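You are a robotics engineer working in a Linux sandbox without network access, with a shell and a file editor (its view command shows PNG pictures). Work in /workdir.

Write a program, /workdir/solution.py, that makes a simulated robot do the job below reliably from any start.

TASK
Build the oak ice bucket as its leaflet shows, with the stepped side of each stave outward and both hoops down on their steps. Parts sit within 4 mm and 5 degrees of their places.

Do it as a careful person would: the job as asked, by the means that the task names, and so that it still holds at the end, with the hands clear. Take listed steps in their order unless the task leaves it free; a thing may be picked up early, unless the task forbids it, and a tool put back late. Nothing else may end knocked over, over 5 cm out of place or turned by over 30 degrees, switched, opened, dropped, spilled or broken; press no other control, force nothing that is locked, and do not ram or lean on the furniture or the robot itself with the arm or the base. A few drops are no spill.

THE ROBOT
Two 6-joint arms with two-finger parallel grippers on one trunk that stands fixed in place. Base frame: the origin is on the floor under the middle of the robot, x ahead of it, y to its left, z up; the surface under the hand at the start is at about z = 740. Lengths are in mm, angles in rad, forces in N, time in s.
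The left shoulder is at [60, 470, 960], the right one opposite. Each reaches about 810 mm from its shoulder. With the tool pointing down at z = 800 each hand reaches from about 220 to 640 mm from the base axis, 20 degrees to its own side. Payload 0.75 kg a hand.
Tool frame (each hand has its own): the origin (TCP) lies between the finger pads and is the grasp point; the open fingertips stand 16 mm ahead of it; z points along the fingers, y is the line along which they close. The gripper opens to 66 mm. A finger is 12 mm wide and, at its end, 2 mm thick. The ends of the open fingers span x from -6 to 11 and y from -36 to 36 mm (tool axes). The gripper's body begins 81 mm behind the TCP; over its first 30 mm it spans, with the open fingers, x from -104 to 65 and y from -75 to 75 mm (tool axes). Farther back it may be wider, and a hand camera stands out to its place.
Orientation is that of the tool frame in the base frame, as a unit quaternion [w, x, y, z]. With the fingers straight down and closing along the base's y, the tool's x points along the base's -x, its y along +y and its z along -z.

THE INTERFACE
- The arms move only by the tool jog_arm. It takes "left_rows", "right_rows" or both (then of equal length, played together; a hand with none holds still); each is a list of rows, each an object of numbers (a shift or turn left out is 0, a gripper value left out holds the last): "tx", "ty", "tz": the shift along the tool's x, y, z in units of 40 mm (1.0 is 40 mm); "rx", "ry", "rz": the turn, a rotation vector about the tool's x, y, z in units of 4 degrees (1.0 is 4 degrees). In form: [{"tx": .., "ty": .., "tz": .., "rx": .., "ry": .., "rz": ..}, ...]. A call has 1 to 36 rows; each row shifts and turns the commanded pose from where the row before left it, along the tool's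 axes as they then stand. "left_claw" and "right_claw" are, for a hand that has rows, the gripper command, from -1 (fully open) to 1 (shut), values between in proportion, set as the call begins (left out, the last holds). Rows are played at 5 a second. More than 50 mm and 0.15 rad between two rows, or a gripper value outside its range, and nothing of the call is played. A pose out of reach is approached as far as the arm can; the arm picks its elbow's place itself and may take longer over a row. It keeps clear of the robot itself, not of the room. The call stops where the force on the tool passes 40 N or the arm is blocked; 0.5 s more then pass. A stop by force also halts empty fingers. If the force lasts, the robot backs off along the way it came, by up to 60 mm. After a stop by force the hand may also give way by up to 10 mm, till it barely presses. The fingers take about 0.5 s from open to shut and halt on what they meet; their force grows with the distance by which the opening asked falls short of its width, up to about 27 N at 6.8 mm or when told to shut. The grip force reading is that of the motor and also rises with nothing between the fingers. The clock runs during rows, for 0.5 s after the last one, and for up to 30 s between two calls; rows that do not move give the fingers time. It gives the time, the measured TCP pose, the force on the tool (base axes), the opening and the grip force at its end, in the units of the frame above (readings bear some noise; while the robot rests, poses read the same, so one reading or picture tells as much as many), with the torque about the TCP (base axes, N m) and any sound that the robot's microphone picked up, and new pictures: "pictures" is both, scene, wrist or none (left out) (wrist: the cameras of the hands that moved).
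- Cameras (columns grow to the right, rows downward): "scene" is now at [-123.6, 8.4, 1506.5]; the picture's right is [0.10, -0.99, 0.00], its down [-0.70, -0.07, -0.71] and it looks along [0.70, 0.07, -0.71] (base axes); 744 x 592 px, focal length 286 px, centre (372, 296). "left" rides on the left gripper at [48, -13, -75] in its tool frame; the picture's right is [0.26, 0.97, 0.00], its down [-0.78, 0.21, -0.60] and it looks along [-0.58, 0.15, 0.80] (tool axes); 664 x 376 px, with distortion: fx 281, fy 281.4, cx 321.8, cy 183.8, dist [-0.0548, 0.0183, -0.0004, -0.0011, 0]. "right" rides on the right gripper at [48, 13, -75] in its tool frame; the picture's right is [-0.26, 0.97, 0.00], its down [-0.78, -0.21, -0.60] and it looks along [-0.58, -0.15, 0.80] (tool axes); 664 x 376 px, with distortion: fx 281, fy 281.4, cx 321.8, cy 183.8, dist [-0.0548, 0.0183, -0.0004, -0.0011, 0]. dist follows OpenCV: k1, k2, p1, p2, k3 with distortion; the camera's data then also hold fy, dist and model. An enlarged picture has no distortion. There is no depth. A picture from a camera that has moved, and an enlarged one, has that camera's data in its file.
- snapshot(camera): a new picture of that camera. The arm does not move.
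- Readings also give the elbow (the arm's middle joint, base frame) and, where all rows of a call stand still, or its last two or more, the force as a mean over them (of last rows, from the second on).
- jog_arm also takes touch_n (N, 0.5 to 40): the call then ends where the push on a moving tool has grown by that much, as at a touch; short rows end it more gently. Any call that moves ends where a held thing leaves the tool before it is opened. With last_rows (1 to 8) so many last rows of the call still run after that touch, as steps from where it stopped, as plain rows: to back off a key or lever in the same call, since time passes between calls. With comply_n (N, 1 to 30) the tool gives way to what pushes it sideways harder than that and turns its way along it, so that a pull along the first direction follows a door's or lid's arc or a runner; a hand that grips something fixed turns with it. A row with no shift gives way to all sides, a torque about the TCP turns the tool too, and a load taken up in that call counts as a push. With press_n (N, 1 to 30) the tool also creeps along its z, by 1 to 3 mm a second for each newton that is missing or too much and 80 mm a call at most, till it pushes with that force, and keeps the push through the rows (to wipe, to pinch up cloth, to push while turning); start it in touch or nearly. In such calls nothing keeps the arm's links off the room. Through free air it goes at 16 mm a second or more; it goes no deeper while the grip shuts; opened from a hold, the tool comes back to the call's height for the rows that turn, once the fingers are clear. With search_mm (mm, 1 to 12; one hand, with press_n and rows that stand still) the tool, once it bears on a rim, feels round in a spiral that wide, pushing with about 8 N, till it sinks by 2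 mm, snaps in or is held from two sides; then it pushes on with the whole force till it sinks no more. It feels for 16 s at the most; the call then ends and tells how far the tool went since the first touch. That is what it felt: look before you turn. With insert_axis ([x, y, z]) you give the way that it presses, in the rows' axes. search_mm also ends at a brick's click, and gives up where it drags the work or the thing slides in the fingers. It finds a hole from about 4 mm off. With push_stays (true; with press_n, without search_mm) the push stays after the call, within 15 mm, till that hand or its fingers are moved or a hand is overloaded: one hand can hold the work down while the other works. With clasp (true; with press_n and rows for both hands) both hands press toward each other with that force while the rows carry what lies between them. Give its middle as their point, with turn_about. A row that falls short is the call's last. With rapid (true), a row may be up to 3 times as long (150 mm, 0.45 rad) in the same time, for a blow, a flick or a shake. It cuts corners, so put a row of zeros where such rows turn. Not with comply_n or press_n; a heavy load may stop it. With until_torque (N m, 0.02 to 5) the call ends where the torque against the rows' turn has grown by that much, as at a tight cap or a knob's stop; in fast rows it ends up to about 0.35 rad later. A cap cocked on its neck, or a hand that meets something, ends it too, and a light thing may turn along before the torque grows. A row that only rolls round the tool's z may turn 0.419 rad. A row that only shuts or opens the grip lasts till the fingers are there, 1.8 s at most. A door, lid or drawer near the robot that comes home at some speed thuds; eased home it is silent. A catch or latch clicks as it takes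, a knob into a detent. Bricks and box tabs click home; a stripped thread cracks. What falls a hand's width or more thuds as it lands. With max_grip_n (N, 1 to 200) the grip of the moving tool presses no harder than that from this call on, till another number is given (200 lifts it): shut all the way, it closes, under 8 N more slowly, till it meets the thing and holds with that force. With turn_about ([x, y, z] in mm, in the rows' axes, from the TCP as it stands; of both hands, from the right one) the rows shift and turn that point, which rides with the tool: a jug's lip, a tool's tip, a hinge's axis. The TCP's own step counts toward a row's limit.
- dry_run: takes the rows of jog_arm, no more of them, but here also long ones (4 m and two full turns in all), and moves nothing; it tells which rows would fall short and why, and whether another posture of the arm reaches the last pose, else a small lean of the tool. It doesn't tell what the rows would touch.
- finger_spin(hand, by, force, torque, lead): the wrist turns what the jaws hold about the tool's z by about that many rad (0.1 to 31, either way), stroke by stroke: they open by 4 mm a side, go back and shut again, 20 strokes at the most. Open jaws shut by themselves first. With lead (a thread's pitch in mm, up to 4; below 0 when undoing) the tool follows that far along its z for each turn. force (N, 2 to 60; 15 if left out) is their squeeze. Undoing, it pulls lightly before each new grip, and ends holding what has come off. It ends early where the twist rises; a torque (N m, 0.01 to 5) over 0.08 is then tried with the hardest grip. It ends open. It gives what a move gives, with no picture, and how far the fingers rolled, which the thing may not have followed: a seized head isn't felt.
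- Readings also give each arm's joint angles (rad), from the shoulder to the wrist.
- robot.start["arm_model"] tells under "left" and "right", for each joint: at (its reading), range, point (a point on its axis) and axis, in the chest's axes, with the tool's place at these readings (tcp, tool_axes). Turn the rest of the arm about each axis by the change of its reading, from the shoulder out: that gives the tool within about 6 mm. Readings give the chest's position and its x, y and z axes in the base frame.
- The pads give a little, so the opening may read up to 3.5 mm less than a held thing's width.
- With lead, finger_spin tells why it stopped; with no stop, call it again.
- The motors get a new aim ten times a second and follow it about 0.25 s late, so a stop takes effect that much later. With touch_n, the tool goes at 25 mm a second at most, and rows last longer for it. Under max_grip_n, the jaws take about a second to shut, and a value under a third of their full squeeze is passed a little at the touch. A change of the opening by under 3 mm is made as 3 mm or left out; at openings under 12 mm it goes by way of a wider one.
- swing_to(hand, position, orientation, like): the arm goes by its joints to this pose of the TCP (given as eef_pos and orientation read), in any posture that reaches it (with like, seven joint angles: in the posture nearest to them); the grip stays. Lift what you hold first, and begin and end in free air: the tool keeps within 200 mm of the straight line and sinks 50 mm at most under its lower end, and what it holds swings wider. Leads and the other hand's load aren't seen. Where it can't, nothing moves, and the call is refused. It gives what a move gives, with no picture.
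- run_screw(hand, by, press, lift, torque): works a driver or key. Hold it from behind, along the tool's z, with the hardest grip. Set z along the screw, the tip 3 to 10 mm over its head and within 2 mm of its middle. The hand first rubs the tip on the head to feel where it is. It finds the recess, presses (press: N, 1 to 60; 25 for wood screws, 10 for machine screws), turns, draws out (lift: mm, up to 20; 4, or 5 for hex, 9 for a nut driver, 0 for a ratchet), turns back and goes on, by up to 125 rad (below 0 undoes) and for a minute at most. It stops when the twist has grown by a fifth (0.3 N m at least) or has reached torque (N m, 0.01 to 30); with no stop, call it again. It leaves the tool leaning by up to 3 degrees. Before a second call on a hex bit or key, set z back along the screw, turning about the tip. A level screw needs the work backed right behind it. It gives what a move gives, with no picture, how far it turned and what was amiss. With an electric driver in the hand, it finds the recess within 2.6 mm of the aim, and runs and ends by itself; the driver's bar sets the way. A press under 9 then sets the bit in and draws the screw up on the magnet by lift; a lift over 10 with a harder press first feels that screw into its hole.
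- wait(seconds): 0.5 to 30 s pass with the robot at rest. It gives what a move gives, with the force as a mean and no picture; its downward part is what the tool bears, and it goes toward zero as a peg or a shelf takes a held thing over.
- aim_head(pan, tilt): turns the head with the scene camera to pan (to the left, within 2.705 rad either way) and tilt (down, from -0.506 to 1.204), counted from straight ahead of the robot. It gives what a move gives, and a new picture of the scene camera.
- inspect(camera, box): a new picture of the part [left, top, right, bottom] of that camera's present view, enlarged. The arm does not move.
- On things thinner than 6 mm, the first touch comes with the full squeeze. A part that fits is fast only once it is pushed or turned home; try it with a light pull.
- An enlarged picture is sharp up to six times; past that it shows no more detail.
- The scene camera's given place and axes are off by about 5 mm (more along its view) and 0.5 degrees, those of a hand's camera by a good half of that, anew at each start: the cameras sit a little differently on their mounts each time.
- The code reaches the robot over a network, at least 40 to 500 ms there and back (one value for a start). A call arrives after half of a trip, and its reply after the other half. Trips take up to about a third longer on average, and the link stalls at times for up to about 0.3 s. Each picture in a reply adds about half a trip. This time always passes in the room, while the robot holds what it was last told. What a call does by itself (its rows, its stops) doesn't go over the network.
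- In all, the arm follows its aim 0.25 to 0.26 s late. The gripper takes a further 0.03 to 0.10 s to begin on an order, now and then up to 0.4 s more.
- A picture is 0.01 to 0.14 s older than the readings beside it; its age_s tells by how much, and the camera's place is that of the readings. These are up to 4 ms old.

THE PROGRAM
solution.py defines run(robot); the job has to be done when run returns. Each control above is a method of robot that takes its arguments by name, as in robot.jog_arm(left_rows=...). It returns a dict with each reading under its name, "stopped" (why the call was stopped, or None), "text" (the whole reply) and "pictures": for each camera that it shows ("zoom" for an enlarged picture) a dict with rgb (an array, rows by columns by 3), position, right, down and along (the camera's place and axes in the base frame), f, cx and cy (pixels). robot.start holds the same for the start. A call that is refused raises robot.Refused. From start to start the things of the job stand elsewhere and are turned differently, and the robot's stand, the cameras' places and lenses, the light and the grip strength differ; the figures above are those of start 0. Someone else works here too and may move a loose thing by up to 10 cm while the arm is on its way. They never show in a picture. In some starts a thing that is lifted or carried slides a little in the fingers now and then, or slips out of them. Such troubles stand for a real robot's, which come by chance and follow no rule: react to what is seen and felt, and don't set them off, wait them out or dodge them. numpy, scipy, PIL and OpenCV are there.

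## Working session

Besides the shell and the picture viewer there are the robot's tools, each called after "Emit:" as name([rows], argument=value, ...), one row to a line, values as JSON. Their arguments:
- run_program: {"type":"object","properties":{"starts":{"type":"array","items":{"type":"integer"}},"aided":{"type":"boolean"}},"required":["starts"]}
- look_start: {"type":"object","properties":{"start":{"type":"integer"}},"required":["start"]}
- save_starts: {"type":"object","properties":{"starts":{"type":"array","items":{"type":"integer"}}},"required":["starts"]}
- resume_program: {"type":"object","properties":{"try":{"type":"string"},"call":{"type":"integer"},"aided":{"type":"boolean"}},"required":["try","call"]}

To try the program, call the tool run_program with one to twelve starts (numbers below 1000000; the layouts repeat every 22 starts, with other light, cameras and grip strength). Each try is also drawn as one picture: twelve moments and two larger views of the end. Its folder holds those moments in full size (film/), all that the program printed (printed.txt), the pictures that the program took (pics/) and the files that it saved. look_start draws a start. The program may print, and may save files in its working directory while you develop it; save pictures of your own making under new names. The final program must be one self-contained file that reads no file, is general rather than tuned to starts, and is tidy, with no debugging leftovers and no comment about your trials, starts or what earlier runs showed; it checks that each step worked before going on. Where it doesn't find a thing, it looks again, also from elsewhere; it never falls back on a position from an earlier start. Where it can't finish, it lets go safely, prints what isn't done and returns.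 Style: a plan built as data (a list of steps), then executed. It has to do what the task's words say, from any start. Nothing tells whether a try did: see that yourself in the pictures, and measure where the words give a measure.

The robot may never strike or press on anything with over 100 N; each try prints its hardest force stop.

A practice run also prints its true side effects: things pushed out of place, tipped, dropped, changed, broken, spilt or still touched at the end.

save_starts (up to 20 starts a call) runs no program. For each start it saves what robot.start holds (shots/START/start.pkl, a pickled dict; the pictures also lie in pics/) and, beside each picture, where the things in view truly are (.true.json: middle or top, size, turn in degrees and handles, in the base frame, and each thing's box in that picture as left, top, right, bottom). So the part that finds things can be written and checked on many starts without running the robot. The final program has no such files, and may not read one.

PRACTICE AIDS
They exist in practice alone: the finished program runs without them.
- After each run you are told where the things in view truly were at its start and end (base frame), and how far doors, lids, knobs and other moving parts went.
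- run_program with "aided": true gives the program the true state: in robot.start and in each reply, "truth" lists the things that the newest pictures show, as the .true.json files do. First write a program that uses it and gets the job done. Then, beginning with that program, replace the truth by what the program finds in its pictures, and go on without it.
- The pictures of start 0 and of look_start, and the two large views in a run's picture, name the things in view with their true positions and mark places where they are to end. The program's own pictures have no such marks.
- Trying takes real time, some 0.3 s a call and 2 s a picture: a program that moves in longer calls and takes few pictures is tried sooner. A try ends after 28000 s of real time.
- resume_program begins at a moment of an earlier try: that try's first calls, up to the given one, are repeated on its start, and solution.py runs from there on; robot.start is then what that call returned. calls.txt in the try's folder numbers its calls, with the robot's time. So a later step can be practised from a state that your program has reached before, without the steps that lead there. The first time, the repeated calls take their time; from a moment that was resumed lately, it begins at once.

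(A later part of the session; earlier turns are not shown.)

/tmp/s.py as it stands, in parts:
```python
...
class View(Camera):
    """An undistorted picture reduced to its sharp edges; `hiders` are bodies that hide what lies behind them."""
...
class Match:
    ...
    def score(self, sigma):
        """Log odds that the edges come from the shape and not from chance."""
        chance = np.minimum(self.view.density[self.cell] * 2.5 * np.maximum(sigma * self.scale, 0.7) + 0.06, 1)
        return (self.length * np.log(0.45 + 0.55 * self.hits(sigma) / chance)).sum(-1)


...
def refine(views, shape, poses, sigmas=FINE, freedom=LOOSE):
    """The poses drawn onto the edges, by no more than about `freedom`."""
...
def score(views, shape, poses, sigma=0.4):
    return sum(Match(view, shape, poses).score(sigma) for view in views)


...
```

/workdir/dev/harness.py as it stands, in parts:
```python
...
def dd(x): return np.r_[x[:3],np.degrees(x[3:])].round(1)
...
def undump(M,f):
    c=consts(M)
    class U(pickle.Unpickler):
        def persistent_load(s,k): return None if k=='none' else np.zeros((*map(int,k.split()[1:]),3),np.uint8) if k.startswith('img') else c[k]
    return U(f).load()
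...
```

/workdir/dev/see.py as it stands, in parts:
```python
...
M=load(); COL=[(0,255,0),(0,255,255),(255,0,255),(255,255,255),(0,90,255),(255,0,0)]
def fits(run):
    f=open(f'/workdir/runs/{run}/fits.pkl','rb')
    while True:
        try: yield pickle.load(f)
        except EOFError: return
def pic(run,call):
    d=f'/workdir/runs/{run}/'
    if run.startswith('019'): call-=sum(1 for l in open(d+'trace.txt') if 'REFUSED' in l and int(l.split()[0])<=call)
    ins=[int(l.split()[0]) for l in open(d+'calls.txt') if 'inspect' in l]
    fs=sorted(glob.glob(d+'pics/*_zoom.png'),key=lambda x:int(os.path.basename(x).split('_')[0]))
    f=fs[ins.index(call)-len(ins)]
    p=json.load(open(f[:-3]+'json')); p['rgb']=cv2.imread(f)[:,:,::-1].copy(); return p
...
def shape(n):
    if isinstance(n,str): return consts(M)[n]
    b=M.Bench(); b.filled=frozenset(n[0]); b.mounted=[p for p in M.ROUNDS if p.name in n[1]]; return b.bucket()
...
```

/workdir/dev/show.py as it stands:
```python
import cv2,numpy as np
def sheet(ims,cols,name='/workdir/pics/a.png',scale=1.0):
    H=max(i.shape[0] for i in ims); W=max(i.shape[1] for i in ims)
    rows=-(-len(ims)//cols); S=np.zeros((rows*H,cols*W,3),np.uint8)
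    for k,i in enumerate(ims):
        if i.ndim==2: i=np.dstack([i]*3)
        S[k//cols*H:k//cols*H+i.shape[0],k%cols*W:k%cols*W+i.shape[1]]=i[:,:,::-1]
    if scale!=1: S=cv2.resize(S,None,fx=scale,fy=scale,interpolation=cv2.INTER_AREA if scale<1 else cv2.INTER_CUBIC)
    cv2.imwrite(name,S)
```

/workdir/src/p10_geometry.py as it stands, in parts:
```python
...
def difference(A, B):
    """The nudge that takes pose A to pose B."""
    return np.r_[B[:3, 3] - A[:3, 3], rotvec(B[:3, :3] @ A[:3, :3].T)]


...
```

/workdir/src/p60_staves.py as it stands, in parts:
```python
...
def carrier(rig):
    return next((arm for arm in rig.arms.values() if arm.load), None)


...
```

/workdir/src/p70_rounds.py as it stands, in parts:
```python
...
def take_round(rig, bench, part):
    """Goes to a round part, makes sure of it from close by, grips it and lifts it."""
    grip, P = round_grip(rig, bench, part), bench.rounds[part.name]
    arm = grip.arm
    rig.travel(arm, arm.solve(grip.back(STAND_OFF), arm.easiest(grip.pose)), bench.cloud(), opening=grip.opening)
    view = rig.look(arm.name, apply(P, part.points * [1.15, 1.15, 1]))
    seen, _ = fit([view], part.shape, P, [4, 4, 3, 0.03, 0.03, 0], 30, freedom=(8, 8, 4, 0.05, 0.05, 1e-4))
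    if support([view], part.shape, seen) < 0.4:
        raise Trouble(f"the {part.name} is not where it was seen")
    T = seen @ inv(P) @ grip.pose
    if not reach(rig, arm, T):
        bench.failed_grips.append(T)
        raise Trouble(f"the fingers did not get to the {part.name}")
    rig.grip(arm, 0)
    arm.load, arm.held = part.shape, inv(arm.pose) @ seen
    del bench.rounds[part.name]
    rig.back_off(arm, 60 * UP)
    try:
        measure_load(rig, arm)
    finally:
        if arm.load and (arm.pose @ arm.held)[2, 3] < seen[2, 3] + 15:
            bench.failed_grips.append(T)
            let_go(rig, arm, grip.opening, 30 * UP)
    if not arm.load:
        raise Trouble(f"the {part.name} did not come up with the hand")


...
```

View /workdir/pics/a.png

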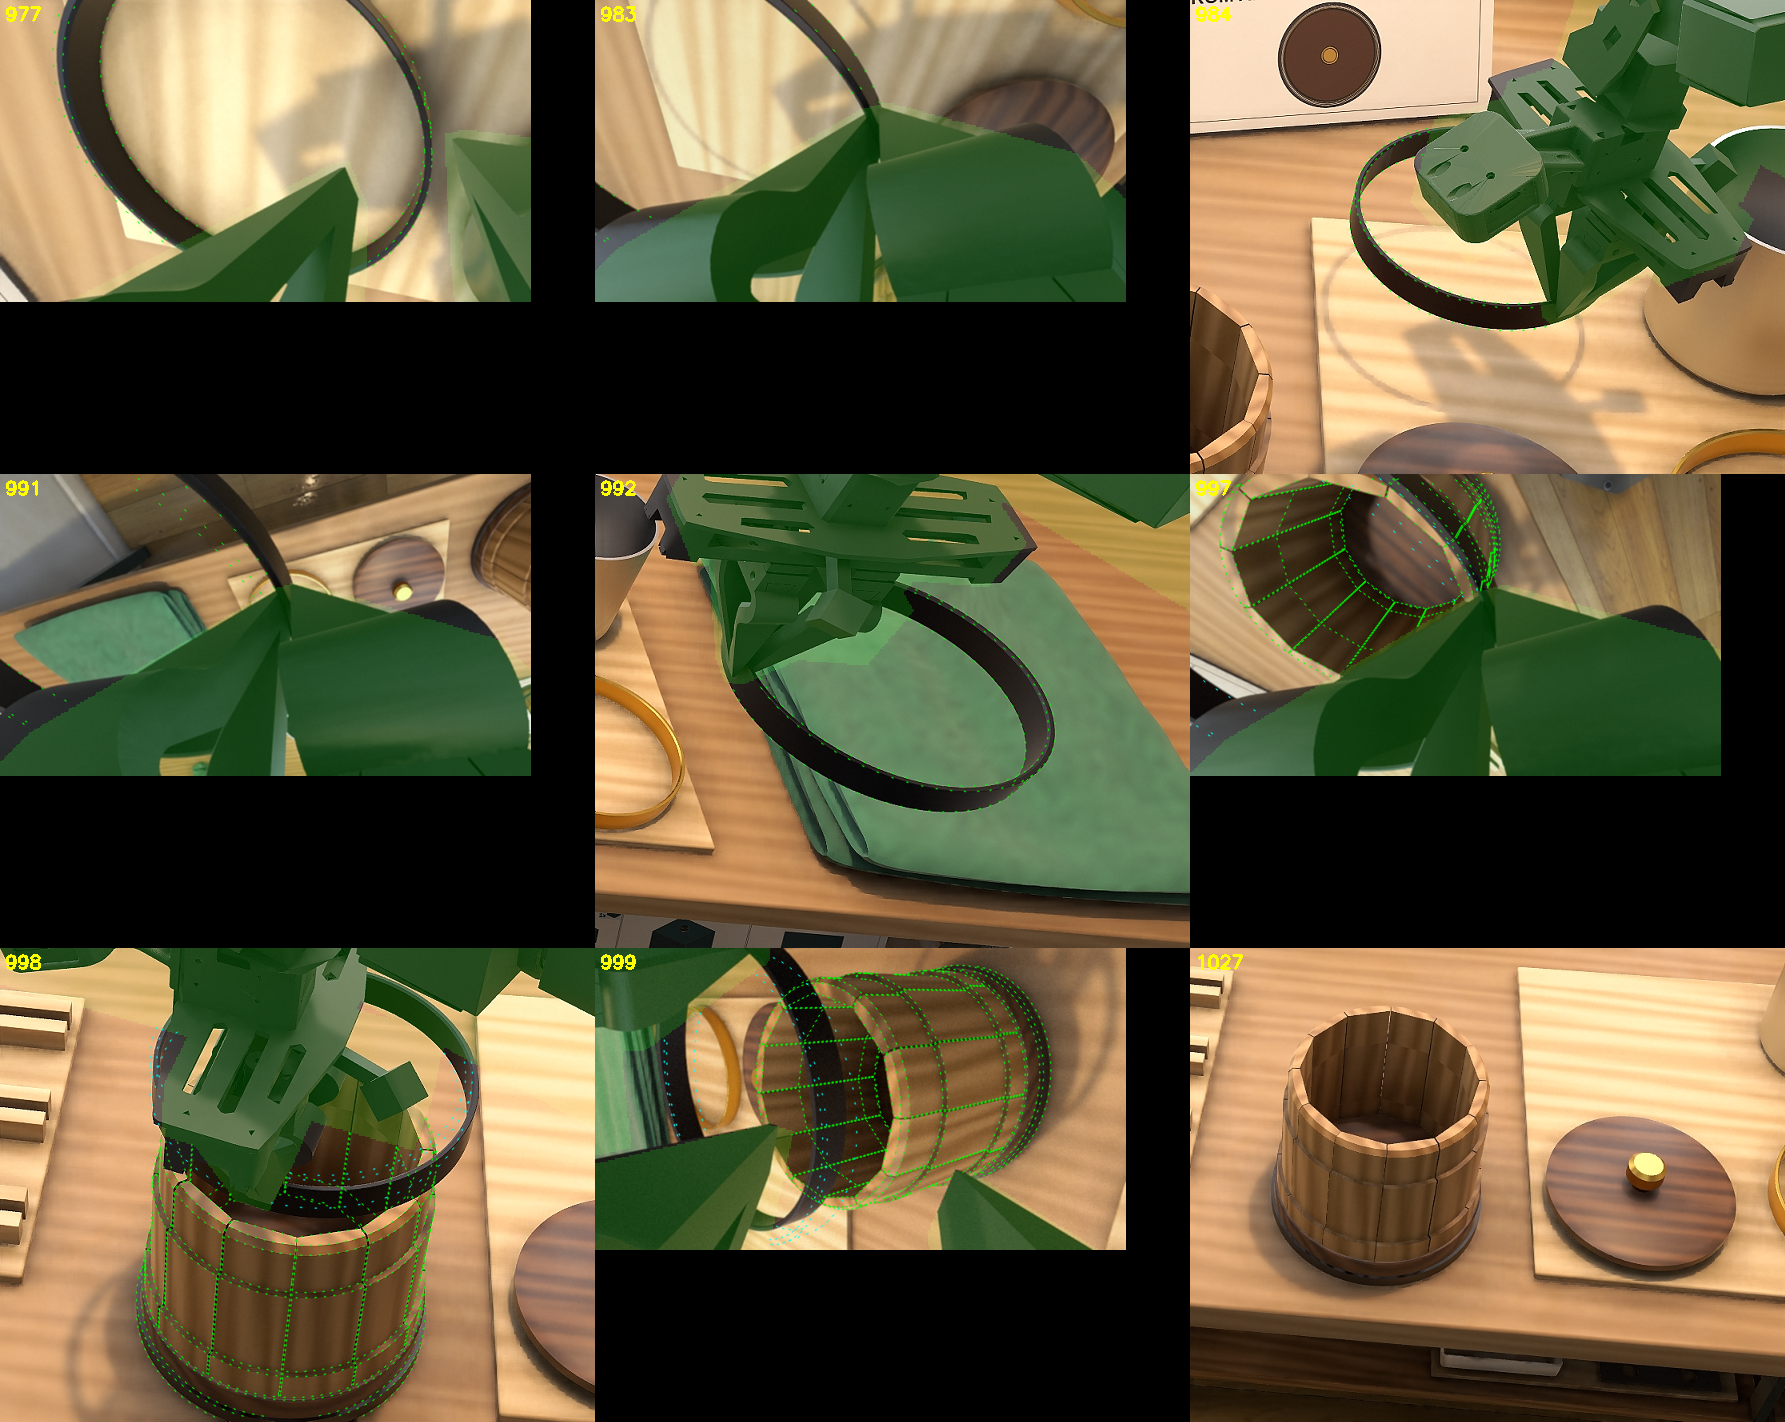

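```bash
cd /workdir/runs; awk '$1>=400 && $1<=630' 022_start17/trace.txt | grep -v 'ckpt\|find_bucket\|bottom\|recover' | cut -c1-200
```

```text
 400   628 < lower_in 13.45 cpu0.0
 402   628     at 2 0.54 tip [  0.2  -0.7 -13.2] rot [ 0.1 -0.  -0.3]  b0.62[ 0.2 -1.  -0.1 -0. ] b0.67[-0.5 -0.   1.   0.1]
 407   634     stands 0.58 [-0.1  0.3 -0.1 -0.   0.1 -0.1]  b0.60[ 0.5  0.1 -0.7  0. ] b0.63[-0.9  0.1  1.4  0.1]
 407   634 < stands_in -0.09 cpu0.8
 410   639 ===== stave 6 cpu 100
 415   643 survey rack [469.7 281.9 740. ] yaw 5 t 1455(287,246,745) 1140(362,430,746) 1121(453,368,769) 1028(347,280,753) 757(530,262,809) 354(547,458,746) 139(183,523,811)
 415   643 < choose_stave ([529.7 261.6 809.2] yaw 99 tilt 14 ny 0.24, Grip(-2.3 left w8/36 z[ -2   0 -10])) cpu0.7
 415   643 > take_stave [529.7 261.6 809.2] yaw 99 tilt 14 ny 0.24 Grip(-2.3 left w8/36 z[ -2   0 -10])
 418   653     close 0.65 144 [-0.1 -0.5 -1.7  0.2 -0.3  0.7]
 421   658     reach left [-0.5  0.3 -1.2 -0.2 -0.2  0.1]
 421   658     reach left [-0.5  0.3  0.6 -0.2 -0.2  0.1]
 422   664     shut left 21.1
 424   668 PRINT stave 6: the fingers did not get hold of a stave 
 434   682 survey rack [468.7 280.5 740. ] yaw 5 t 1390(287,246,745) 967(363,430,745) 907(452,367,769) 897(345,280,752) 774(530,262,810) 265(550,461,743) 139(183,524,810)
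 434   682 < choose_stave ([530.3 262.  810.2] yaw 96 tilt 6 ny 0.11, Grip(-0.5 left w8/36 z[ -1   0 -10])) cpu0.7
 434   682 > take_stave [530.3 262.  810.2] yaw 96 tilt 6 ny 0.11 Grip(-0.5 left w8/36 z[ -1   0 -10])
 437   692     close 0.70 144 [-0.5 -0.4 -1.1  0.2  0.1  1.2]
 440   696     reach left [-0.1 -0.6  1.  -0.   0.1 -0.1]
 440   696     reach left [-0.1 -0.6  2.8 -0.   0.1 -0.1]
 441   703     shut left 19.9
 443   706 PRINT stave 6: the fingers did not get hold of a stave 
 453   718 survey rack [467.2 282.9 740. ] yaw 5 t 1412(287,246,745) 1028(362,430,746) 999(451,367,770) 993(343,280,753) 899(529,262,810) 243(551,462,742)
 453   718 < choose_stave ([529.4 262.1 810.3] yaw 96 tilt 6 ny 0.10, Grip(0.0 left w12/40 z[ -1   0 -10])) cpu0.6
 453   718 > take_stave [529.4 262.1 810.3] yaw 96 tilt 6 ny 0.10 Grip(0.0 left w12/40 z[ -1   0 -10])
 456   729     close 0.69 140 [-0.3 -0.7 -1.1  0.  -0.1  0.1]
 459   734     reach left [-0.2 -0.1 -1.2  0.   0.3  0. ]
 459   734     reach left [-0.2 -0.1  0.6  0.   0.3  0. ]
 460   740     shut left 26.4
 462   744 PRINT stave 6: the fingers did not get hold of a stave 
 473   758 survey rack [460.1 281.2 740. ] yaw 5 t 1381(287,246,745) 1019(363,430,746) 996(445,367,770) 930(522,262,810) 856(332,282,751) 274(553,463,740)
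 473   758 < choose_stave ([522.1 261.6 810.4] yaw 95 tilt 5 ny 0.09, Grip(-0.5 left w8/36 z[ -1   0 -10])) cpu0.6
 473   758 > take_stave [522.1 261.6 810.4] yaw 95 tilt 5 ny 0.09 Grip(-0.5 left w8/36 z[ -1   0 -10])
 476   768     close 0.66 125 [ 0.5 -0.9  0.3 -0.  -0.4 -0.4]
 479   772     reach left [-0.   0.8  0.3 -0.2  0.1  0. ]
 479   772     reach left [-0.   0.8  2.1 -0.2  0.1  0. ]
 480   779     shut left 19.4
 482   783 PRINT stave 6: the fingers did not get hold of a stave 
 492   797 survey rack [458.1 281.5 740. ] yaw 5 t 1425(287,246,745) 930(363,431,745) 930(331,282,751) 893(444,367,769) 788(520,261,810) 310(552,462,741)
 492   797 < choose_stave ([520.2 261.2 810.1] yaw 93 tilt 6 ny 0.11, Grip(0.0 left w12/40 z[ -1   0 -10])) cpu0.6
 492   797 > take_stave [520.2 261.2 810.1] yaw 93 tilt 6 ny 0.11 Grip(0.0 left w12/40 z[ -1   0 -10])
 495   806     close 0.77 251 [-0.7  0.3 -0.6 -0.1 -0.2 -0.1]
 498   811     reach left [-0.3  0.1 -2.1 -0.3 -0.  -0. ]
 498   811     reach left [-0.3  0.1 -0.3 -0.3 -0.  -0. ]
 499   818     shut left 26.2
 501   822 PRINT stave 6: the fingers did not get hold of a stave 
 512   834 survey rack [450.6 283.4 740. ] yaw 4 t 1395(285,246,745) 1064(362,431,746) 1041(437,368,770) 1006(513,261,810) 930(328,282,752) 312(552,463,740) 148(183,522,811)
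 512   834 < choose_stave ([512.8 260.7 810.1] yaw 94 tilt 5 ny 0.09, Grip(-0.5 left w8/36 z[ -1   0 -10])) cpu0.8
 512   834 > take_stave [512.8 260.7 810.1] yaw 94 tilt 5 ny 0.09 Grip(-0.5 left w8/36 z[ -1   0 -10])
 515   844     close 0.66 132 [ 0.3 -1.   1.2  0.  -0.5 -0.8]
 518   848     reach left [-1.2  0.8  1.  -0.  -0.  -0. ]
 518   848     reach left [-1.2  0.8  2.8 -0.  -0.  -0. ]
 519   855     shut left 19.4
 521   859 PRINT stave 6: the fingers did not get hold of a stave 
 531   871 survey rack [448.3 282.9 740. ] yaw 4 t 1422(284,246,745) 978(436,368,770) 926(362,431,746) 871(510,260,810) 834(326,283,752) 306(550,461,743) 131(180,520,818)
 531   871 < choose_stave ([510.  260.1 810.1] yaw 92 tilt 6 ny 0.11, Grip(0.0 left w12/40 z[ -1   0 -10])) cpu0.7
 531   871 > take_stave [510.  260.1 810.1] yaw 92 tilt 6 ny 0.11 Grip(0.0 left w12/40 z[ -1   0 -10])
 534   880     close 0.66 125 [-0.5 -0.7 -1.3 -0.1 -0.4 -0.2]
 537   885     reach left [ 0.3 -0.3 -0.2  0.   0.2  0.2]
 537   885     reach left [ 0.3 -0.3  1.6  0.   0.2  0.2]
 538   892     shut left 26.4
 540   896 PRINT stave 6: the fingers did not get hold of a stave 
 551   911 survey rack [440.8 280.9 740. ] yaw 3 t 1333(282,246,745) 859(362,431,745) 832(322,285,753) 820(430,369,769) 813(502,259,810) 465(554,464,739) 123(179,519,819)
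 551   911 < choose_stave ([502.1 259.  810.2] yaw 92 tilt 5 ny 0.09, Grip(-0.5 left w8/36 z[ -1   0 -10])) cpu0.7
 551   911 > take_stave [502.1 259.  810.2] yaw 92 tilt 5 ny 0.09 Grip(-0.5 left w8/36 z[ -1   0 -10])
 554   921     close 0.66 126 [-0.4 -0.5 -0.9  0.1 -0.   0.7]
 557   925     reach left [-0.1  0.4 -0.2 -0.   0.1  0.1]
 557   925     reach left [-0.1  0.4  1.6 -0.   0.1  0.1]
 558   932     shut left 19.6
 560   936 PRINT stave 6: the fingers did not get hold of a stave 
 570   948 survey rack [437.8 282.7 740. ] yaw 3 t 1414(280,247,745) 887(427,369,770) 864(362,432,746) 837(319,285,753) 795(499,259,810) 354(551,462,741)
 570   948 < choose_stave ([499.3 259.4 809.8] yaw 92 tilt 6 ny 0.10, Grip(0.0 left w12/40 z[ -1   0 -10])) cpu0.6
 570   948 > take_stave [499.3 259.4 809.8] yaw 92 tilt 6 ny 0.10 Grip(0.0 left w12/40 z[ -1   0 -10])
 573   957     close 0.76 256 [-0.6  0.3 -0.4 -0.1 -0.1 -0.2]
 576   962     reach left [ 0.6  0.7  0.   0.2 -0.  -0.1]
 576   962     reach left [ 0.6  0.7  1.8  0.2 -0.  -0.1]
 577   968     shut left 26.6
 579   972 PRINT stave 6: the fingers did not get hold of a stave 
 590   985 survey rack [431.1 283.4 740. ] yaw 2 t 1224(276,247,745) 1048(421,369,770) 948(492,259,810) 893(362,432,746) 730(310,287,753) 352(551,461,742)
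 590   985 < choose_stave ([492.2 259.3 810.1] yaw 93 tilt 5 ny 0.09, Grip(-0.5 left w8/36 z[ -1   0 -10])) cpu0.6
 590   985 > take_stave [492.2 259.3 810.1] yaw 93 tilt 5 ny 0.09 Grip(-0.5 left w8/36 z[ -1   0 -10])
 593   994     close 0.70 151 [-0.5 -0.4 -0.8 -0.  -0.1 -0.1]
 596   999     reach left [ 0.5 -0.2 -0.7  0.2  0.1  0.3]
 596   999     reach left [ 0.5 -0.2  1.1  0.2  0.1  0.3]
 597  1005     shut left 19.9
 599  1009 PRINT stave 6: the fingers did not get hold of a stave 
 609  1023 survey rack [430.9 281.8 740. ] yaw 2 t 1314(276,247,745) 866(421,369,770) 850(362,432,745) 804(309,287,752) 732(485,259,811) 336(553,463,740) 398(507,259,813)
 609  1023 < choose_stave ([506.6 258.8 812.6] yaw 94 tilt 0 ny 0.01, Grip(0.2 left w35/51 z[ -2   0 -10])) cpu0.7
 609  1023 > take_stave [506.6 258.8 812.6] yaw 94 tilt 0 ny 0.01 Grip(0.2 left w35/51 z[ -2   0 -10])
 612  1032     close 0.74 154 [-0.5 -0.7 -0.9 -0.4 -0.3 -1.7]
 615  1037     reach left [ 0.3  0.7  0.3 -0.1  0.2  0.1]
 615  1037     reach left [ 0.3  0.7  2.1 -0.1  0.2  0.1]
 616  1038     shut left 33.6
 620  1043   inhand  0.69/118[-0.3  1.5  0.   0.3 -2.2 -1. ] 0.31/14[-0.7  1.2  2.3  0.4 -2.2 -1.3]
 620  1043   held left w33.6 G [ 0.6 -2.6  1.8] z [-0.   2.8 -9.6] y [10.   0.2  0. ]
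 620  1043 > hand_over left ([  2.    2.5 -47. ] yaw 180 tilt 0 ny -0.00, [ -2.    2.5 -47. ] yaw 0 tilt 0 ny 0.00, [ -2.9   2.5 -46.7] yaw 180 tilt 34 ny 0.00 ..6)
 625  1056     taker 0.76 [-0.6 -1.8 -1.1 -0.6  0.5  0.7]
 628  1061     reach right [-1.8 -0.7 -0.5  0.   0.1  0.1]
 628  1061     reach right [-1.8 -0.7 -0.5  0.   0.1  0.1]
 629  1062     shut right 14.1
```

```bash
cd /workdir/runs; awk '$1>=1105 && $1<=1160' 022_start1/trace.txt | grep -v 'ckpt' | cut -c1-200;  awk '$1>=1115 && $1<=1160' 022_start14/trace.txt | grep -v 'ckpt' | cut -c1-200
```

```text
1106  1927     part_on 3 0.63 [-1.3 -1.3  0.5] n [-0.   0.3]  b0.52[0.2 1.2 0.1 0.1] b0.54[ 0.2 -0.  -0.   0.3] b0.51[-0.1 -0.8  0.2 -0.1]
1106  1927 < part_on_bucket [372.2  72.  766.1] yaw 12 tilt 0 ny -0.01 cpu1.5
1106  1927 ===== lid cpu 248
1106  1927 > mount lid
1111  1938 > take_round lid
1111  1938 < round_grip Grip(0.5 right w26/52 z[ 3 -2 -9]) cpu0.1
1114  1947     take_round 0.81 [ 420.7 -109.3  747.3] yaw 0 tilt 0 ny 0.00
1117  1952     reach right [-1.1  1.4 -0.  -0.4 -0.1  0. ]
1117  1952     reach right [-1.1  1.4 -0.  -0.4 -0.1  0. ]
1118  1954     shut right 24.8
1121  1956   inhand  0.83/332[-0.2 -0.2  0.6  0.1 -0.2  0. ] 0.39/34[ 0.7 -0.   1.2  0.1 -0.2  0. ]
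1121  1956   held right w24.8 G [-3.4  2.  39.2] z [ 3.3 -2.  -9.2] y [-5.1 -8.6  0. ]
1121  1956 > put_round right lid
1122  1962 STOP jog_arm stopped in row 8 (right hand): the held thing left the tool; the commanded pose is now the measured one
1122  1962 PRINT lid: what the right hand held has slipped out 
1122  1962 > recover 0
1127  1970     find_bucket 0.55 [372.6  72.5 765.7] yaw 11 tilt 0 ny 0.00
1127  1970 bottom [372.6  72.5 765.7] yaw 11 tilt 0 ny 0.00
1127  1970 > mount lid
1134  1980     part_on 3 0.11 [  0.6   0.1 114.1] n [-0.  -7.1]  b0.57[0.6 1.4 0.5 0.2] b0.64[ 1.4  0.7 -0.4  0. ] b0.59[ 0.5 -0.2  0.5  0.2]
1139  1991 > take_round lid
1139  1991 < round_grip Grip(0.5 right w26/52 z[ 3 -3 -9]) cpu0.1
1142  1999     take_round 0.82 [ 432.  -144.7  747.3] yaw -0 tilt 0 ny 0.00
1145  2004     reach right [ 0.7  0.  -0.6  0.   0.1 -0.1]
1145  2004     reach right [ 0.7  0.  -0.6  0.   0.1 -0.1]
1146  2006     shut right 24.8
1149  2009   inhand  0.84/341[ 0.1 -0.4  0.3 -0.1 -0.2  3. ] 0.46/84[ 1.  -0.1  1.  -0.  -0.4  3. ]
1149  2009   held right w24.8 G [-2.5  2.7 40.5] z [ 2.6 -2.9 -9.2] y [-7.4 -6.7  0. ]
1149  2009 > put_round right lid
1156  2021     load_at 2 0.49 [  0.4  -0.5 146.2] n [-0.  -0.6]  b0.00[0. 0. 0. 0.] b0.59[ 0.1  0.4  1.8 -0.1] b0.61[ 0.5 -0.3  0.5  0.2]
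1117  2044     part_on 3 0.66 [ 0.1 -0.1  0.5] n [-0.2  0.1]  b0.55[-0.3 -0.2 -0.3  0. ] b0.61[-0.6  0.1  0.8  0.1] b0.49[-0.4  0.  -0.  -0.3]
1117  2044 < part_on_bucket [442.4 -27.8 766.1] yaw -11 tilt 0 ny -0.00 cpu1.5
1117  2044 ===== lid cpu 289
1117  2044 > mount lid
1122  2055 > take_round lid
1122  2055 < round_grip Grip(0.1 right w26/52 z[ -2   0 -10]) cpu0.3
1125  2060     take_round 0.86 [ 430.3 -235.5  747.6] yaw 0 tilt 0 ny 0.00
1128  2066     reach right [0.  0.4 0.8 0.1 0.4 0.1]
1128  2066     reach right [0.  0.4 0.8 0.1 0.4 0.1]
1129  2068     shut right 25.0
1130  2071 STOP jog_arm stopped in row 9 (right hand): the held thing left the tool; the commanded pose is now the measured one
1130  2071 PRINT lid: what the right hand held has slipped out 
1130  2071 > recover 0
1135  2077     find_bucket 0.68 [442.3 -27.8 765.7] yaw -11 tilt 0 ny 0.00
1135  2077 bottom [442.3 -27.8 765.7] yaw -11 tilt 0 ny 0.00
1135  2077 > mount lid
1142  2087     part_on 3 0.08 [  0.   -0.2 115. ] n [ 6.8 -1.9]  b0.66[-0.7 -0.   0.1 -0.1] b0.72[-1.2  0.2  1.8  0.1] b0.61[-0.7  0.   0.3 -0.2]
1147  2098 > take_round lid
1147  2098 < round_grip Grip(0.1 right w26/52 z[ -2   0 -10]) cpu0.3
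1150  2104     take_round 0.85 [ 429.7 -234.   747.7] yaw 0 tilt 0 ny 0.00
1153  2110     reach right [ 0.7 -0.  -0.1  0.2  0.1 -0.2]
1153  2110     reach right [ 0.7 -0.  -0.1  0.2  0.1 -0.2]
1154  2112     shut right 25.0
1157  2114   inhand  0.76/247[-0.1 -0.5 -0.3 -0.1  0.2  1.7] 0.65/323[ 0.7 -0.5 -0.8  0.2  0.7  1.7]
1157  2114   held right w25.0 G [ 1.7 -0.1 40. ] z [-2.   0.1 -9.8] y [ 0.3 10.  -0. ]
1157  2114 > put_round right lid
```

```bash
cd /workdir/runs; f(){ echo "== $1"; awk -v a=$2 -v b=$3 '$1>=a && $1<=b' 022_start$1/trace.txt | grep -v 'find_bucket\|bottom' | cut -c1-200; }; f 18 664 700; f 19 255 305; f 1 632 655; f 6 285 305; f 6 570 605; f 14 515 562
```

```text
== 18
 664  1055 survey rack [563.1 212.7 740. ] yaw -3  695(443,173,751) 604(523,269,759) 458(675,174,763) 392(618,373,749)
 664  1055 < choose_stave ([674.5 174.  763.4] yaw 86 tilt 106 ny 0.96, Grip(1.2 left w35/51 z[ 7 -1 -7])) cpu0.5
 664  1055 > take_stave [674.5 174.  763.4] yaw 86 tilt 106 ny 0.96 Grip(1.2 left w35/51 z[ 7 -1 -7])
 667  1064     close 0.66 164 [ 0.3 -1.5  0.7  0.9 -0.6  0.5]
 670  1070     reach left [-0.7  1.9  0.1 -0.1 -0.  -0.2]
 670  1070     reach left [-0.7  1.9  1.9 -0.1 -0.  -0.2]
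 671  1072     shut left 32.5
 675  1076 PRINT stave 9: the cameras do not show what the left hand should hold 
 675  1076 ckpt recover
 675  1076 > recover 1
 678  1082 PRINT stave 9: the left arm finds no free way 
 678  1082 ckpt recover
 678  1082 > recover 2
 688  1099   inhand  0.73/49[-1.2 -1.3 -1.   1.4  0.6  0.2] 0.85/380[-1.2  0.  -1.6  1.   0.4  0.6]
 688  1099   held left w32.5 G [ 1.1  2.9 -2.4] z [-0.1 -4.9  8.7] y [10.  -0.   0.1]
 688  1099 ckpt regrip
 688  1099 ckpt hand_over
 688  1099 > hand_over left ([-2.  -0.5 52. ] yaw 0 tilt 180 ny 0.00)
 693  1115     taker 0.71 [ 3.6 -0.1 -0.1  1.5  0.2 -0.9]
 696  1120     reach right [ 0.5 -0.1 -1.1 -0.2  0.1  0.1]
 696  1120     reach right [ 0.5 -0.1 -1.1 -0.2  0.1  0.1]
 697  1122     shut right 7.8
== 19
 259   392 survey rack [485.7 372.7 740. ] yaw -1  990(384,567,743) 641(411,397,817) 630(301,402,752) 583(654,268,773) 530(411,345,816) 405(449,287,759) 394(483,394,820) 296(486,345,812) 243(556,513,7
 259   392 < choose_stave ([482.7 393.7 820.3] yaw 87 tilt 1 ny -0.01, Grip(-2.5 left w8/36 z[  0   2 -10])) cpu1.0
 259   392 > take_stave [482.7 393.7 820.3] yaw 87 tilt 1 ny -0.01 Grip(-2.5 left w8/36 z[  0   2 -10])
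 262   402     close 0.49 30 [ 0.7  2.4 -0.8  1.9  4.2  2.7]
 262   402 PRINT stave 3: a stave is not where it was seen 
 262   402 ckpt recover
 262   402 > recover 0
 267   411 ckpt survey
 272   415 survey rack [484.6 374.2 740. ] yaw -1  1233(384,567,743) 639(299,404,746) 384(654,268,773) 347(412,397,816) 408(448,453,756) 290(480,341,822) 381(557,512,751) 206(411,346,816)
 272   415 < choose_stave ([480.5 341.5 822.2] yaw 88 tilt 1 ny -0.01, Grip(-2.5 left w8/36 z[  0   2 -10])) cpu0.9
 272   415 > take_stave [480.5 341.5 822.2] yaw 88 tilt 1 ny -0.01 Grip(-2.5 left w8/36 z[  0   2 -10])
 275   425     close 0.33 -33 [ -6.2   6.7  -6.7  -9.5 179.5  -1.3]
 275   425 PRINT stave 3: a stave is not where it was seen 
 275   425 ckpt recover
 275   425 > recover 0
 280   434 ckpt survey
 285   439 survey rack [485.1 373.9 740. ] yaw -1  1108(384,567,743) 635(300,404,746) 469(654,268,773) 393(557,512,752) 379(480,341,823) 152(412,346,815) 205(446,286,763)
 285   439 < choose_stave ([653.7 268.4 773.2] yaw 133 tilt 75 ny 0.21, Grip(0.3 left w12/40 z[ 4 -3 -9])) cpu0.7
 285   439 > take_stave [653.7 268.4 773.2] yaw 133 tilt 75 ny 0.21 Grip(0.3 left w12/40 z[ 4 -3 -9])
 288   447     close 0.80 224 [-2.6  2.8  0.   0.7  0.4  0. ]
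 291   452     reach left [ 0.4 -0.8  0.2 -0.  -0.   0.1]
 291   452     reach left [ 0.4 -0.8  2.  -0.  -0.   0.1]
 292   454     shut left 10.7
 296   458   inhand  0.46/41[ 5.5 -2.  -1.8 -1.3 -0.3 -0. ] 0.70/309[ 5.9 -2.3 -2.6 -1.1 -0.5 -0.1]
 296   458   held left w10.7 G [ 8.7  1.2 -4. ] z [-9.8 -0.2  2.2] y [  0.2 -10.    0. ]
 296   458 ckpt regrip
 296   458 ckpt hand_over
 296   458 > hand_over left ([  2.    2.5 -47. ] yaw 180 tilt 0 ny -0.00, [ -2.    2.5 -47. ] yaw 0 tilt 0 ny 0.00, [ -2.9   2.5 -46.7] yaw 180 tilt 34 ny 0.00 ..4)
 296   458 PRINT stave 3: the left arm finds no free way 
 296   458 ckpt recover
 296   458 > recover 1
== 1
 633  1108 survey rack [509.3 323.3 740. ] yaw -0  757(697,410,755) 569(530,324,764) 544(543,420,758) 316(306,483,744) 135(375,259,801)
 633  1108 < choose_stave ([697.3 409.8 755.2] yaw 84 tilt 90 ny 0.26, Grip(0.9 left w12/40 z[ 5 -1 -9])) cpu0.7
 633  1108 > take_stave [697.3 409.8 755.2] yaw 84 tilt 90 ny 0.26 Grip(0.9 left w12/40 z[ 5 -1 -9])
 636  1116     close 0.79 271 [-1.8  0.7  0.7  0.9  0.2  0. ]
 639  1122     reach left [-0.1 -0.2 -0.7  0.  -0.  -0.1]
 639  1122     reach left [-0.1 -0.2  1.1  0.  -0.  -0.1]
 640  1124     shut left 10.4
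 644  1129   inhand  0.62/84[ 0.3  0.5  1.   9.6  0.  -0.4] 0.51/140[ 0.4 -0.4  2.3  9.2  0.1 -0.2]
 644  1129   held left w10.4 G [  2.3   1.7 -12.6] z [-8.7 -0.5  4.9] y [  0.6 -10.   -0.1]
 644  1129 ckpt regrip
 644  1129 ckpt hand_over
 644  1129 > hand_over left ([-2.  -0.5 52. ] yaw 0 tilt 180 ny 0.00, [ 2.  -0.5 52. ] yaw 180 tilt 180 ny 0.00)
 644  1129 PRINT stave 9: the left arm finds no free way 
 644  1129 ckpt recover
 644  1129 > recover 1
 654  1150   inhand  0.69/84[ 0.4  1.2 -0.4 -0.2 -0.3 -2.1] 0.76/384[ 1.6  1.7 -0.8  0.1 -0.2 -2. ]
 654  1150   held left w10.4 G [  1.8   1.  -12.4] z [-8.8 -0.4  4.7] y [  0.3 -10.   -0.3]
 654  1150 ckpt regrip
 654  1150 ckpt hand_over
 654  1150 > hand_over left ([-2.  -0.5 52. ] yaw 0 tilt 180 ny 0.00, [ 2.  -0.5 52. ] yaw 180 tilt 180 ny 0.00)
== 6
 285   483   inhand  0.63/199[ 0.1 -0.8 -0.4 -0.7 -0.1  0.2] 0.78/300[ 0.4 -0.2 -0.3 -0.7 -0.1  0.2]
 285   483   held left w33.6 G [-0.4 -6.5 11.1] z [ 0.   9.5 -3.2] y [10.  -0.1 -0.1]
 285   483 ckpt regrip
 285   483 ckpt hand_over
 285   483 > hand_over left ([ 1.7 -0.5 52.1] yaw 0 tilt 154 ny -0.00)
 291   500     taker 0.77 [-0.5  0.3  0.6  0.1 -0.3 -0.2]
 294   505     reach right [-0.8 -1.7 -0.8  0.4  0.  -0.2]
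 294   505     reach right [-0.8 -1.7 -0.8  0.4  0.  -0.2]
 295   507     shut right 8.0
 297   511 PRINT stave 4: the left arm finds no free way 
 297   511 ckpt recover
 297   511 > recover 1
 298   515 TEXT left hand out of reach, approached as far as the arm can: row 11 (row 11: the arm can't take that pose from this posture; short by 13.0 mm and 0.087 rad)
== 6
 572   910     close 0.73 299 [-0.1  0.4 -2.5  0.2 -1.   0.4]
 575   916     reach left [-0.  -3.3 -1.7  0.3 -0.2 -0. ]
 576   917     reach left [ 0.8 -5.1  0.   0.8 -0.2 -0. ]
 578   921 PRINT stave 8: the fingers did not get hold of a stave 
 578   921 ckpt recover
 578   921 > recover 0
 583   929 ckpt survey
 588   934 survey rack [512.  271.3 740. ] yaw -0  1075(337,428,750) 1100(502,401,761) 883(313,244,749) 793(468,448,752) 520(627,242,763)
 588   934 < choose_stave ([468.3 448.  751.7] yaw -2 tilt 93 ny -1.00, Grip(0.0 left w35/51 z[  1   0 -10])) cpu0.7
 588   934 > take_stave [468.3 448.  751.7] yaw -2 tilt 93 ny -1.00 Grip(0.0 left w35/51 z[  1   0 -10])
 591   943     close 0.66 281 [ 0.9  0.8 -3.5 -0.1  1.5 -0.3]
 594   948     reach left [ 1.   1.8 -3.4 -0.2 -0.1 -0.3]
 595   950     reach left [ 1.2  2.2 -1.6 -0.4 -0.  -0.3]
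 596   951 STOP jog_arm stopped in row 1 (left hand): the force on the tool passed its limit at 46 N (the readings are from after the stop); the commanded pose is now the measured one
 597   953     shut left 33.6
 601   957   inhand  0.68/199[-0.8 -0.2 -0.4 -0.   0.4 -0.9] 0.77/378[ 0.4 -0.3  0.3 -0.   0.5 -0.8]
 601   957   held left w33.6 G [-0.2 -7.8 -1.6] z [ 0.  10.   0.5] y [10.  -0.   0.2]
 601   957 ckpt regrip
 601   957 ckpt hand_over
 601   957 > hand_over left ([-2.  -0.5 52. ] yaw 0 tilt 180 ny 0.00)
== 14
 515   982     close 0.79 363 [-0.2 -0.1 -0.4  0.4 -0.6 -0.4]
 518   988     reach left [ 0.4 -0.5 -0.3  0.2 -0.3  0.2]
 518   988     reach left [ 0.4 -0.5  1.5  0.2 -0.3  0.2]
 519   990     shut left 33.5
 521   995 STOP jog_arm stopped in row 7 (left hand): the held thing left the tool; the commanded pose is now the measured one
 521   995 PRINT stave 8: what the left hand held has slipped out 
 521   995 ckpt recover
 521   995 > recover 0
 526  1003 ckpt survey
 531  1012 survey rack [516.9 220.1 740. ] yaw -0  1131(387,218,748) 788(469,299,775) 481(636,106,748) 390(553,217,753)
 531  1012 < choose_stave ([469.2 299.  774.6] yaw -173 tilt 77 ny 0.70, Grip(0.1 left w12/26 z[-4 -6 -7])) cpu2.0
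 531  1012 > take_stave [469.2 299.  774.6] yaw -173 tilt 77 ny 0.70 Grip(0.1 left w12/26 z[-4 -6 -7])
 534  1024     close 0.78 272 [ 0.1 -0.7  0.  -0.1 -0.2 -0.1]
 537  1030     reach left [  1.   -0.6 -15.    0.4   1.4  -0. ]
 538  1032     reach left [  1.2  -1.  -12.4   0.6   1.8   0.3]
 540  1036 PRINT stave 8: the fingers did not get hold of a stave 
 540  1036 ckpt recover
 540  1036 > recover 0
 545  1046 ckpt survey
 550  1051 survey rack [517.1 222.  740. ] yaw -0  1192(387,218,748) 942(470,293,773) 663(554,216,753) 439(634,104,751)
 550  1051 < choose_stave ([470.5 293.3 773.1] yaw -173 tilt 75 ny 0.76, Grip(0.8 left w12/40 z[-5 -4 -8])) cpu2.6
 550  1051 > take_stave [470.5 293.3 773.1] yaw -173 tilt 75 ny 0.76 Grip(0.8 left w12/40 z[-5 -4 -8])
 553  1061     close 0.79 342 [-0.2 -0.2  0.6  0.2  0.  -0.3]
 556  1067     reach left [ -0.3   0.7 -18.7  -0.7  -2.   -0.5]
 557  1069 STOP jog_arm stopped in row 3 (left hand): the force on the tool passed its limit at 45 N (the readings are from after the stop); the commanded pose is now the measured one
 559  1073 PRINT stave 8: the fingers did not get hold of a stave 
 559  1073 ckpt recover
 559  1073 > recover 0
```

```bash
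cd /workdir/dev; ls; cat t_load.py 2>/dev/null | head -60
```

```text
__pycache__
arms.py
build.py
cal.pkl
cal.py
cal2.py
cal3.py
cal4.pkl
cal4.py
cp_a.pkl
dbg.py
det.py
ed.py
edge0.py
evaldet.py
exp.py
geom.py
geom2.py
harness.py
kin.py
plotramp.py
q.py
see.py
show.py
stiff.py
t2.py
t3.py
t_bottom.py
t_count.py
t_cross.py
t_lay.py
t_p2.py
t_pick.py
t_r2.py
t_r3.py
t_rack.py
t_rake.py
t_rests.py
t_round.py
t_signs.py
t_slid.py
t_slid2.py
vis.py
x1.py
```

```bash
cd /workdir/dev; cat t_slid2.py; cat > t_load.py <<'E'
from see import *
run=sys.argv[1]; call=int(sys.argv[2])
F=[f for f in fits(run) if f['who']=='measure_load' and f['views'][0][0] in (call-1,call)]
views=[]
for f in F:
    c,pose,h=f['views'][0]; v=M.View(pic(run,c),pose); v.depth=np.float32(f['depth'][0]).repeat(2,0).repeat(2,1)[:v.depth.shape[0],:v.depth.shape[1]]; v.depth[v.depth>5e4]=np.inf
    v.edge_depth=v.depth[v.pixel[:,1]//2,v.pixel[:,0]//2]; views.append(v)
sh=shape(F[0]['shape'])
rig,bench,_=undump(M,open(f'/workdir/runs/{run}/ck/{sys.argv[3]}.pkl','rb')); held=M.carrier(rig).held; arm=M.carrier(rig)
tool=views[0].pose@M.inv(arm.mount); guess=tool@held
own=[M.fit([v],sh,guess,[2,2,2,.06,.06,.06],16) for v in views]
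for (T,s) in own: print(s,dd(M.difference(guess,T)))
P=np.array([guess]+[T for T,_ in own])
for v in views:
    R=M.refine([v],sh,P,freedom=M.SLIGHT); print(M.score([v],sh,R),[dd(M.difference(guess,T)) for T in R])
    R=M.refine([v],sh,P,(4,3)+M.FINE,freedom=(6,6,6,.02,.02,.02)); print(' wide',M.score([v],sh,R),[dd(M.difference(guess,T)) for T in R])
E
python t_load.py 022_start18 992 984
```

```text
from see import *
globals().update({k:v for k,v in vars(M).items() if not k.startswith('__') and k not in('load','view','shape','pic')})
R=pickle.load(open('/tmp/a.pkl','rb'))+pickle.load(open('/tmp/b.pkl','rb'))
for r in R: r['e']=r['sl'][0]-2*max(0,r['sl'][1:3].max())
F=[r for r in R if not r['true'] and r['e']>100]
print(len(F))
for r in sorted(F,key=lambda r:-r['e'])[:70]:
    if not any(q['true'] and q['k']==r['k'] and norm((q['T']-r['T'])[:3,3])<22 for q in R): print('F',r['k'],r['c'],int(r['e']),r['sl'][:3].astype(int),np.int32(r['each']),'%.2f'%r['sup'],desc(r['T']))
print('true',sorted(int(r['e']-r['sl'][0]) for r in R if r['true'])[:10])
rows=[]
for k in (0,1,2,3,5,6,7,8,9):
    run=f'019_start{k}'; tr=[l.split() for l in open(f'/workdir/runs/{run}/trace.txt')]
    for f in fits(run):
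        if f['who']=='take_stave':
            c=f['views'][0][0]; nxt=next((l for l in tr if l and l[0].isdigit() and int(l[0])>=c and l[2] in('shut','PRINT')),None)
            ok=nxt[2]=='shut' and float(nxt[4])>2.5; T=f['T']
            s=score([view(run,*f['views'][0])],STAVE,np.array([T@shift(z=d) for d in (0,-40,40)]))
            rows.append((ok,k,c,round(f['share'],2),int(s[0]-2*max(0,*s[1:])),s.astype(int),T[:3,3].round()))
for r in sorted([r for r in rows if r[0]],key=lambda r:r[4])[:8]: print(*r)
for r in sorted([r for r in rows if not r[0]],key=lambda r:-r[4])[:12]: print(*r)
80.76187 [ 0.1  0.  -0.3  0.1 -0.3 -0.9]
518.845 [ 6.6 -7.  -5.2  0.3 -0.4  2. ]
[ 69.2  78.3 -47.9] [array([ 0.1,  0.1, -0.2,  0.1, -0.1,  0. ]), array([ 0.1,  0.1, -0.2,  0.1, -0.3, -0.9]), array([ 6.1, -8.3, -5.1,  0.4, -0.3,  2. ])]
 wide [ 70.   79.9 -61.4] [array([ 0.2,  0.1, -0.2,  0.1, -0.2,  0. ]), array([ 0.1,  0.1, -0.2,  0.1, -0.3, -0.9]), array([ 4.9, -5.5, -3.7,  0.2, -0.1,  2. ])]
[ 90.3  85.8 514.1] [array([ 0.9, -0.3,  0.9,  0.4, -0.1,  0.1]), array([ 1. , -0.3,  0.5,  0. , -0.3, -0.9]), array([ 6.7, -7.2, -5.4,  0.3, -0.4,  2. ])]
 wide [492.6 487.9 520.4] [array([ 5. , -5.2, -3.2,  0.4, -0.2,  0.3]), array([ 5. , -5. , -3.2,  0.5, -0.3, -0.9]), array([ 7.1, -7.6, -5.9,  0.2, -0.4,  2. ])]
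```

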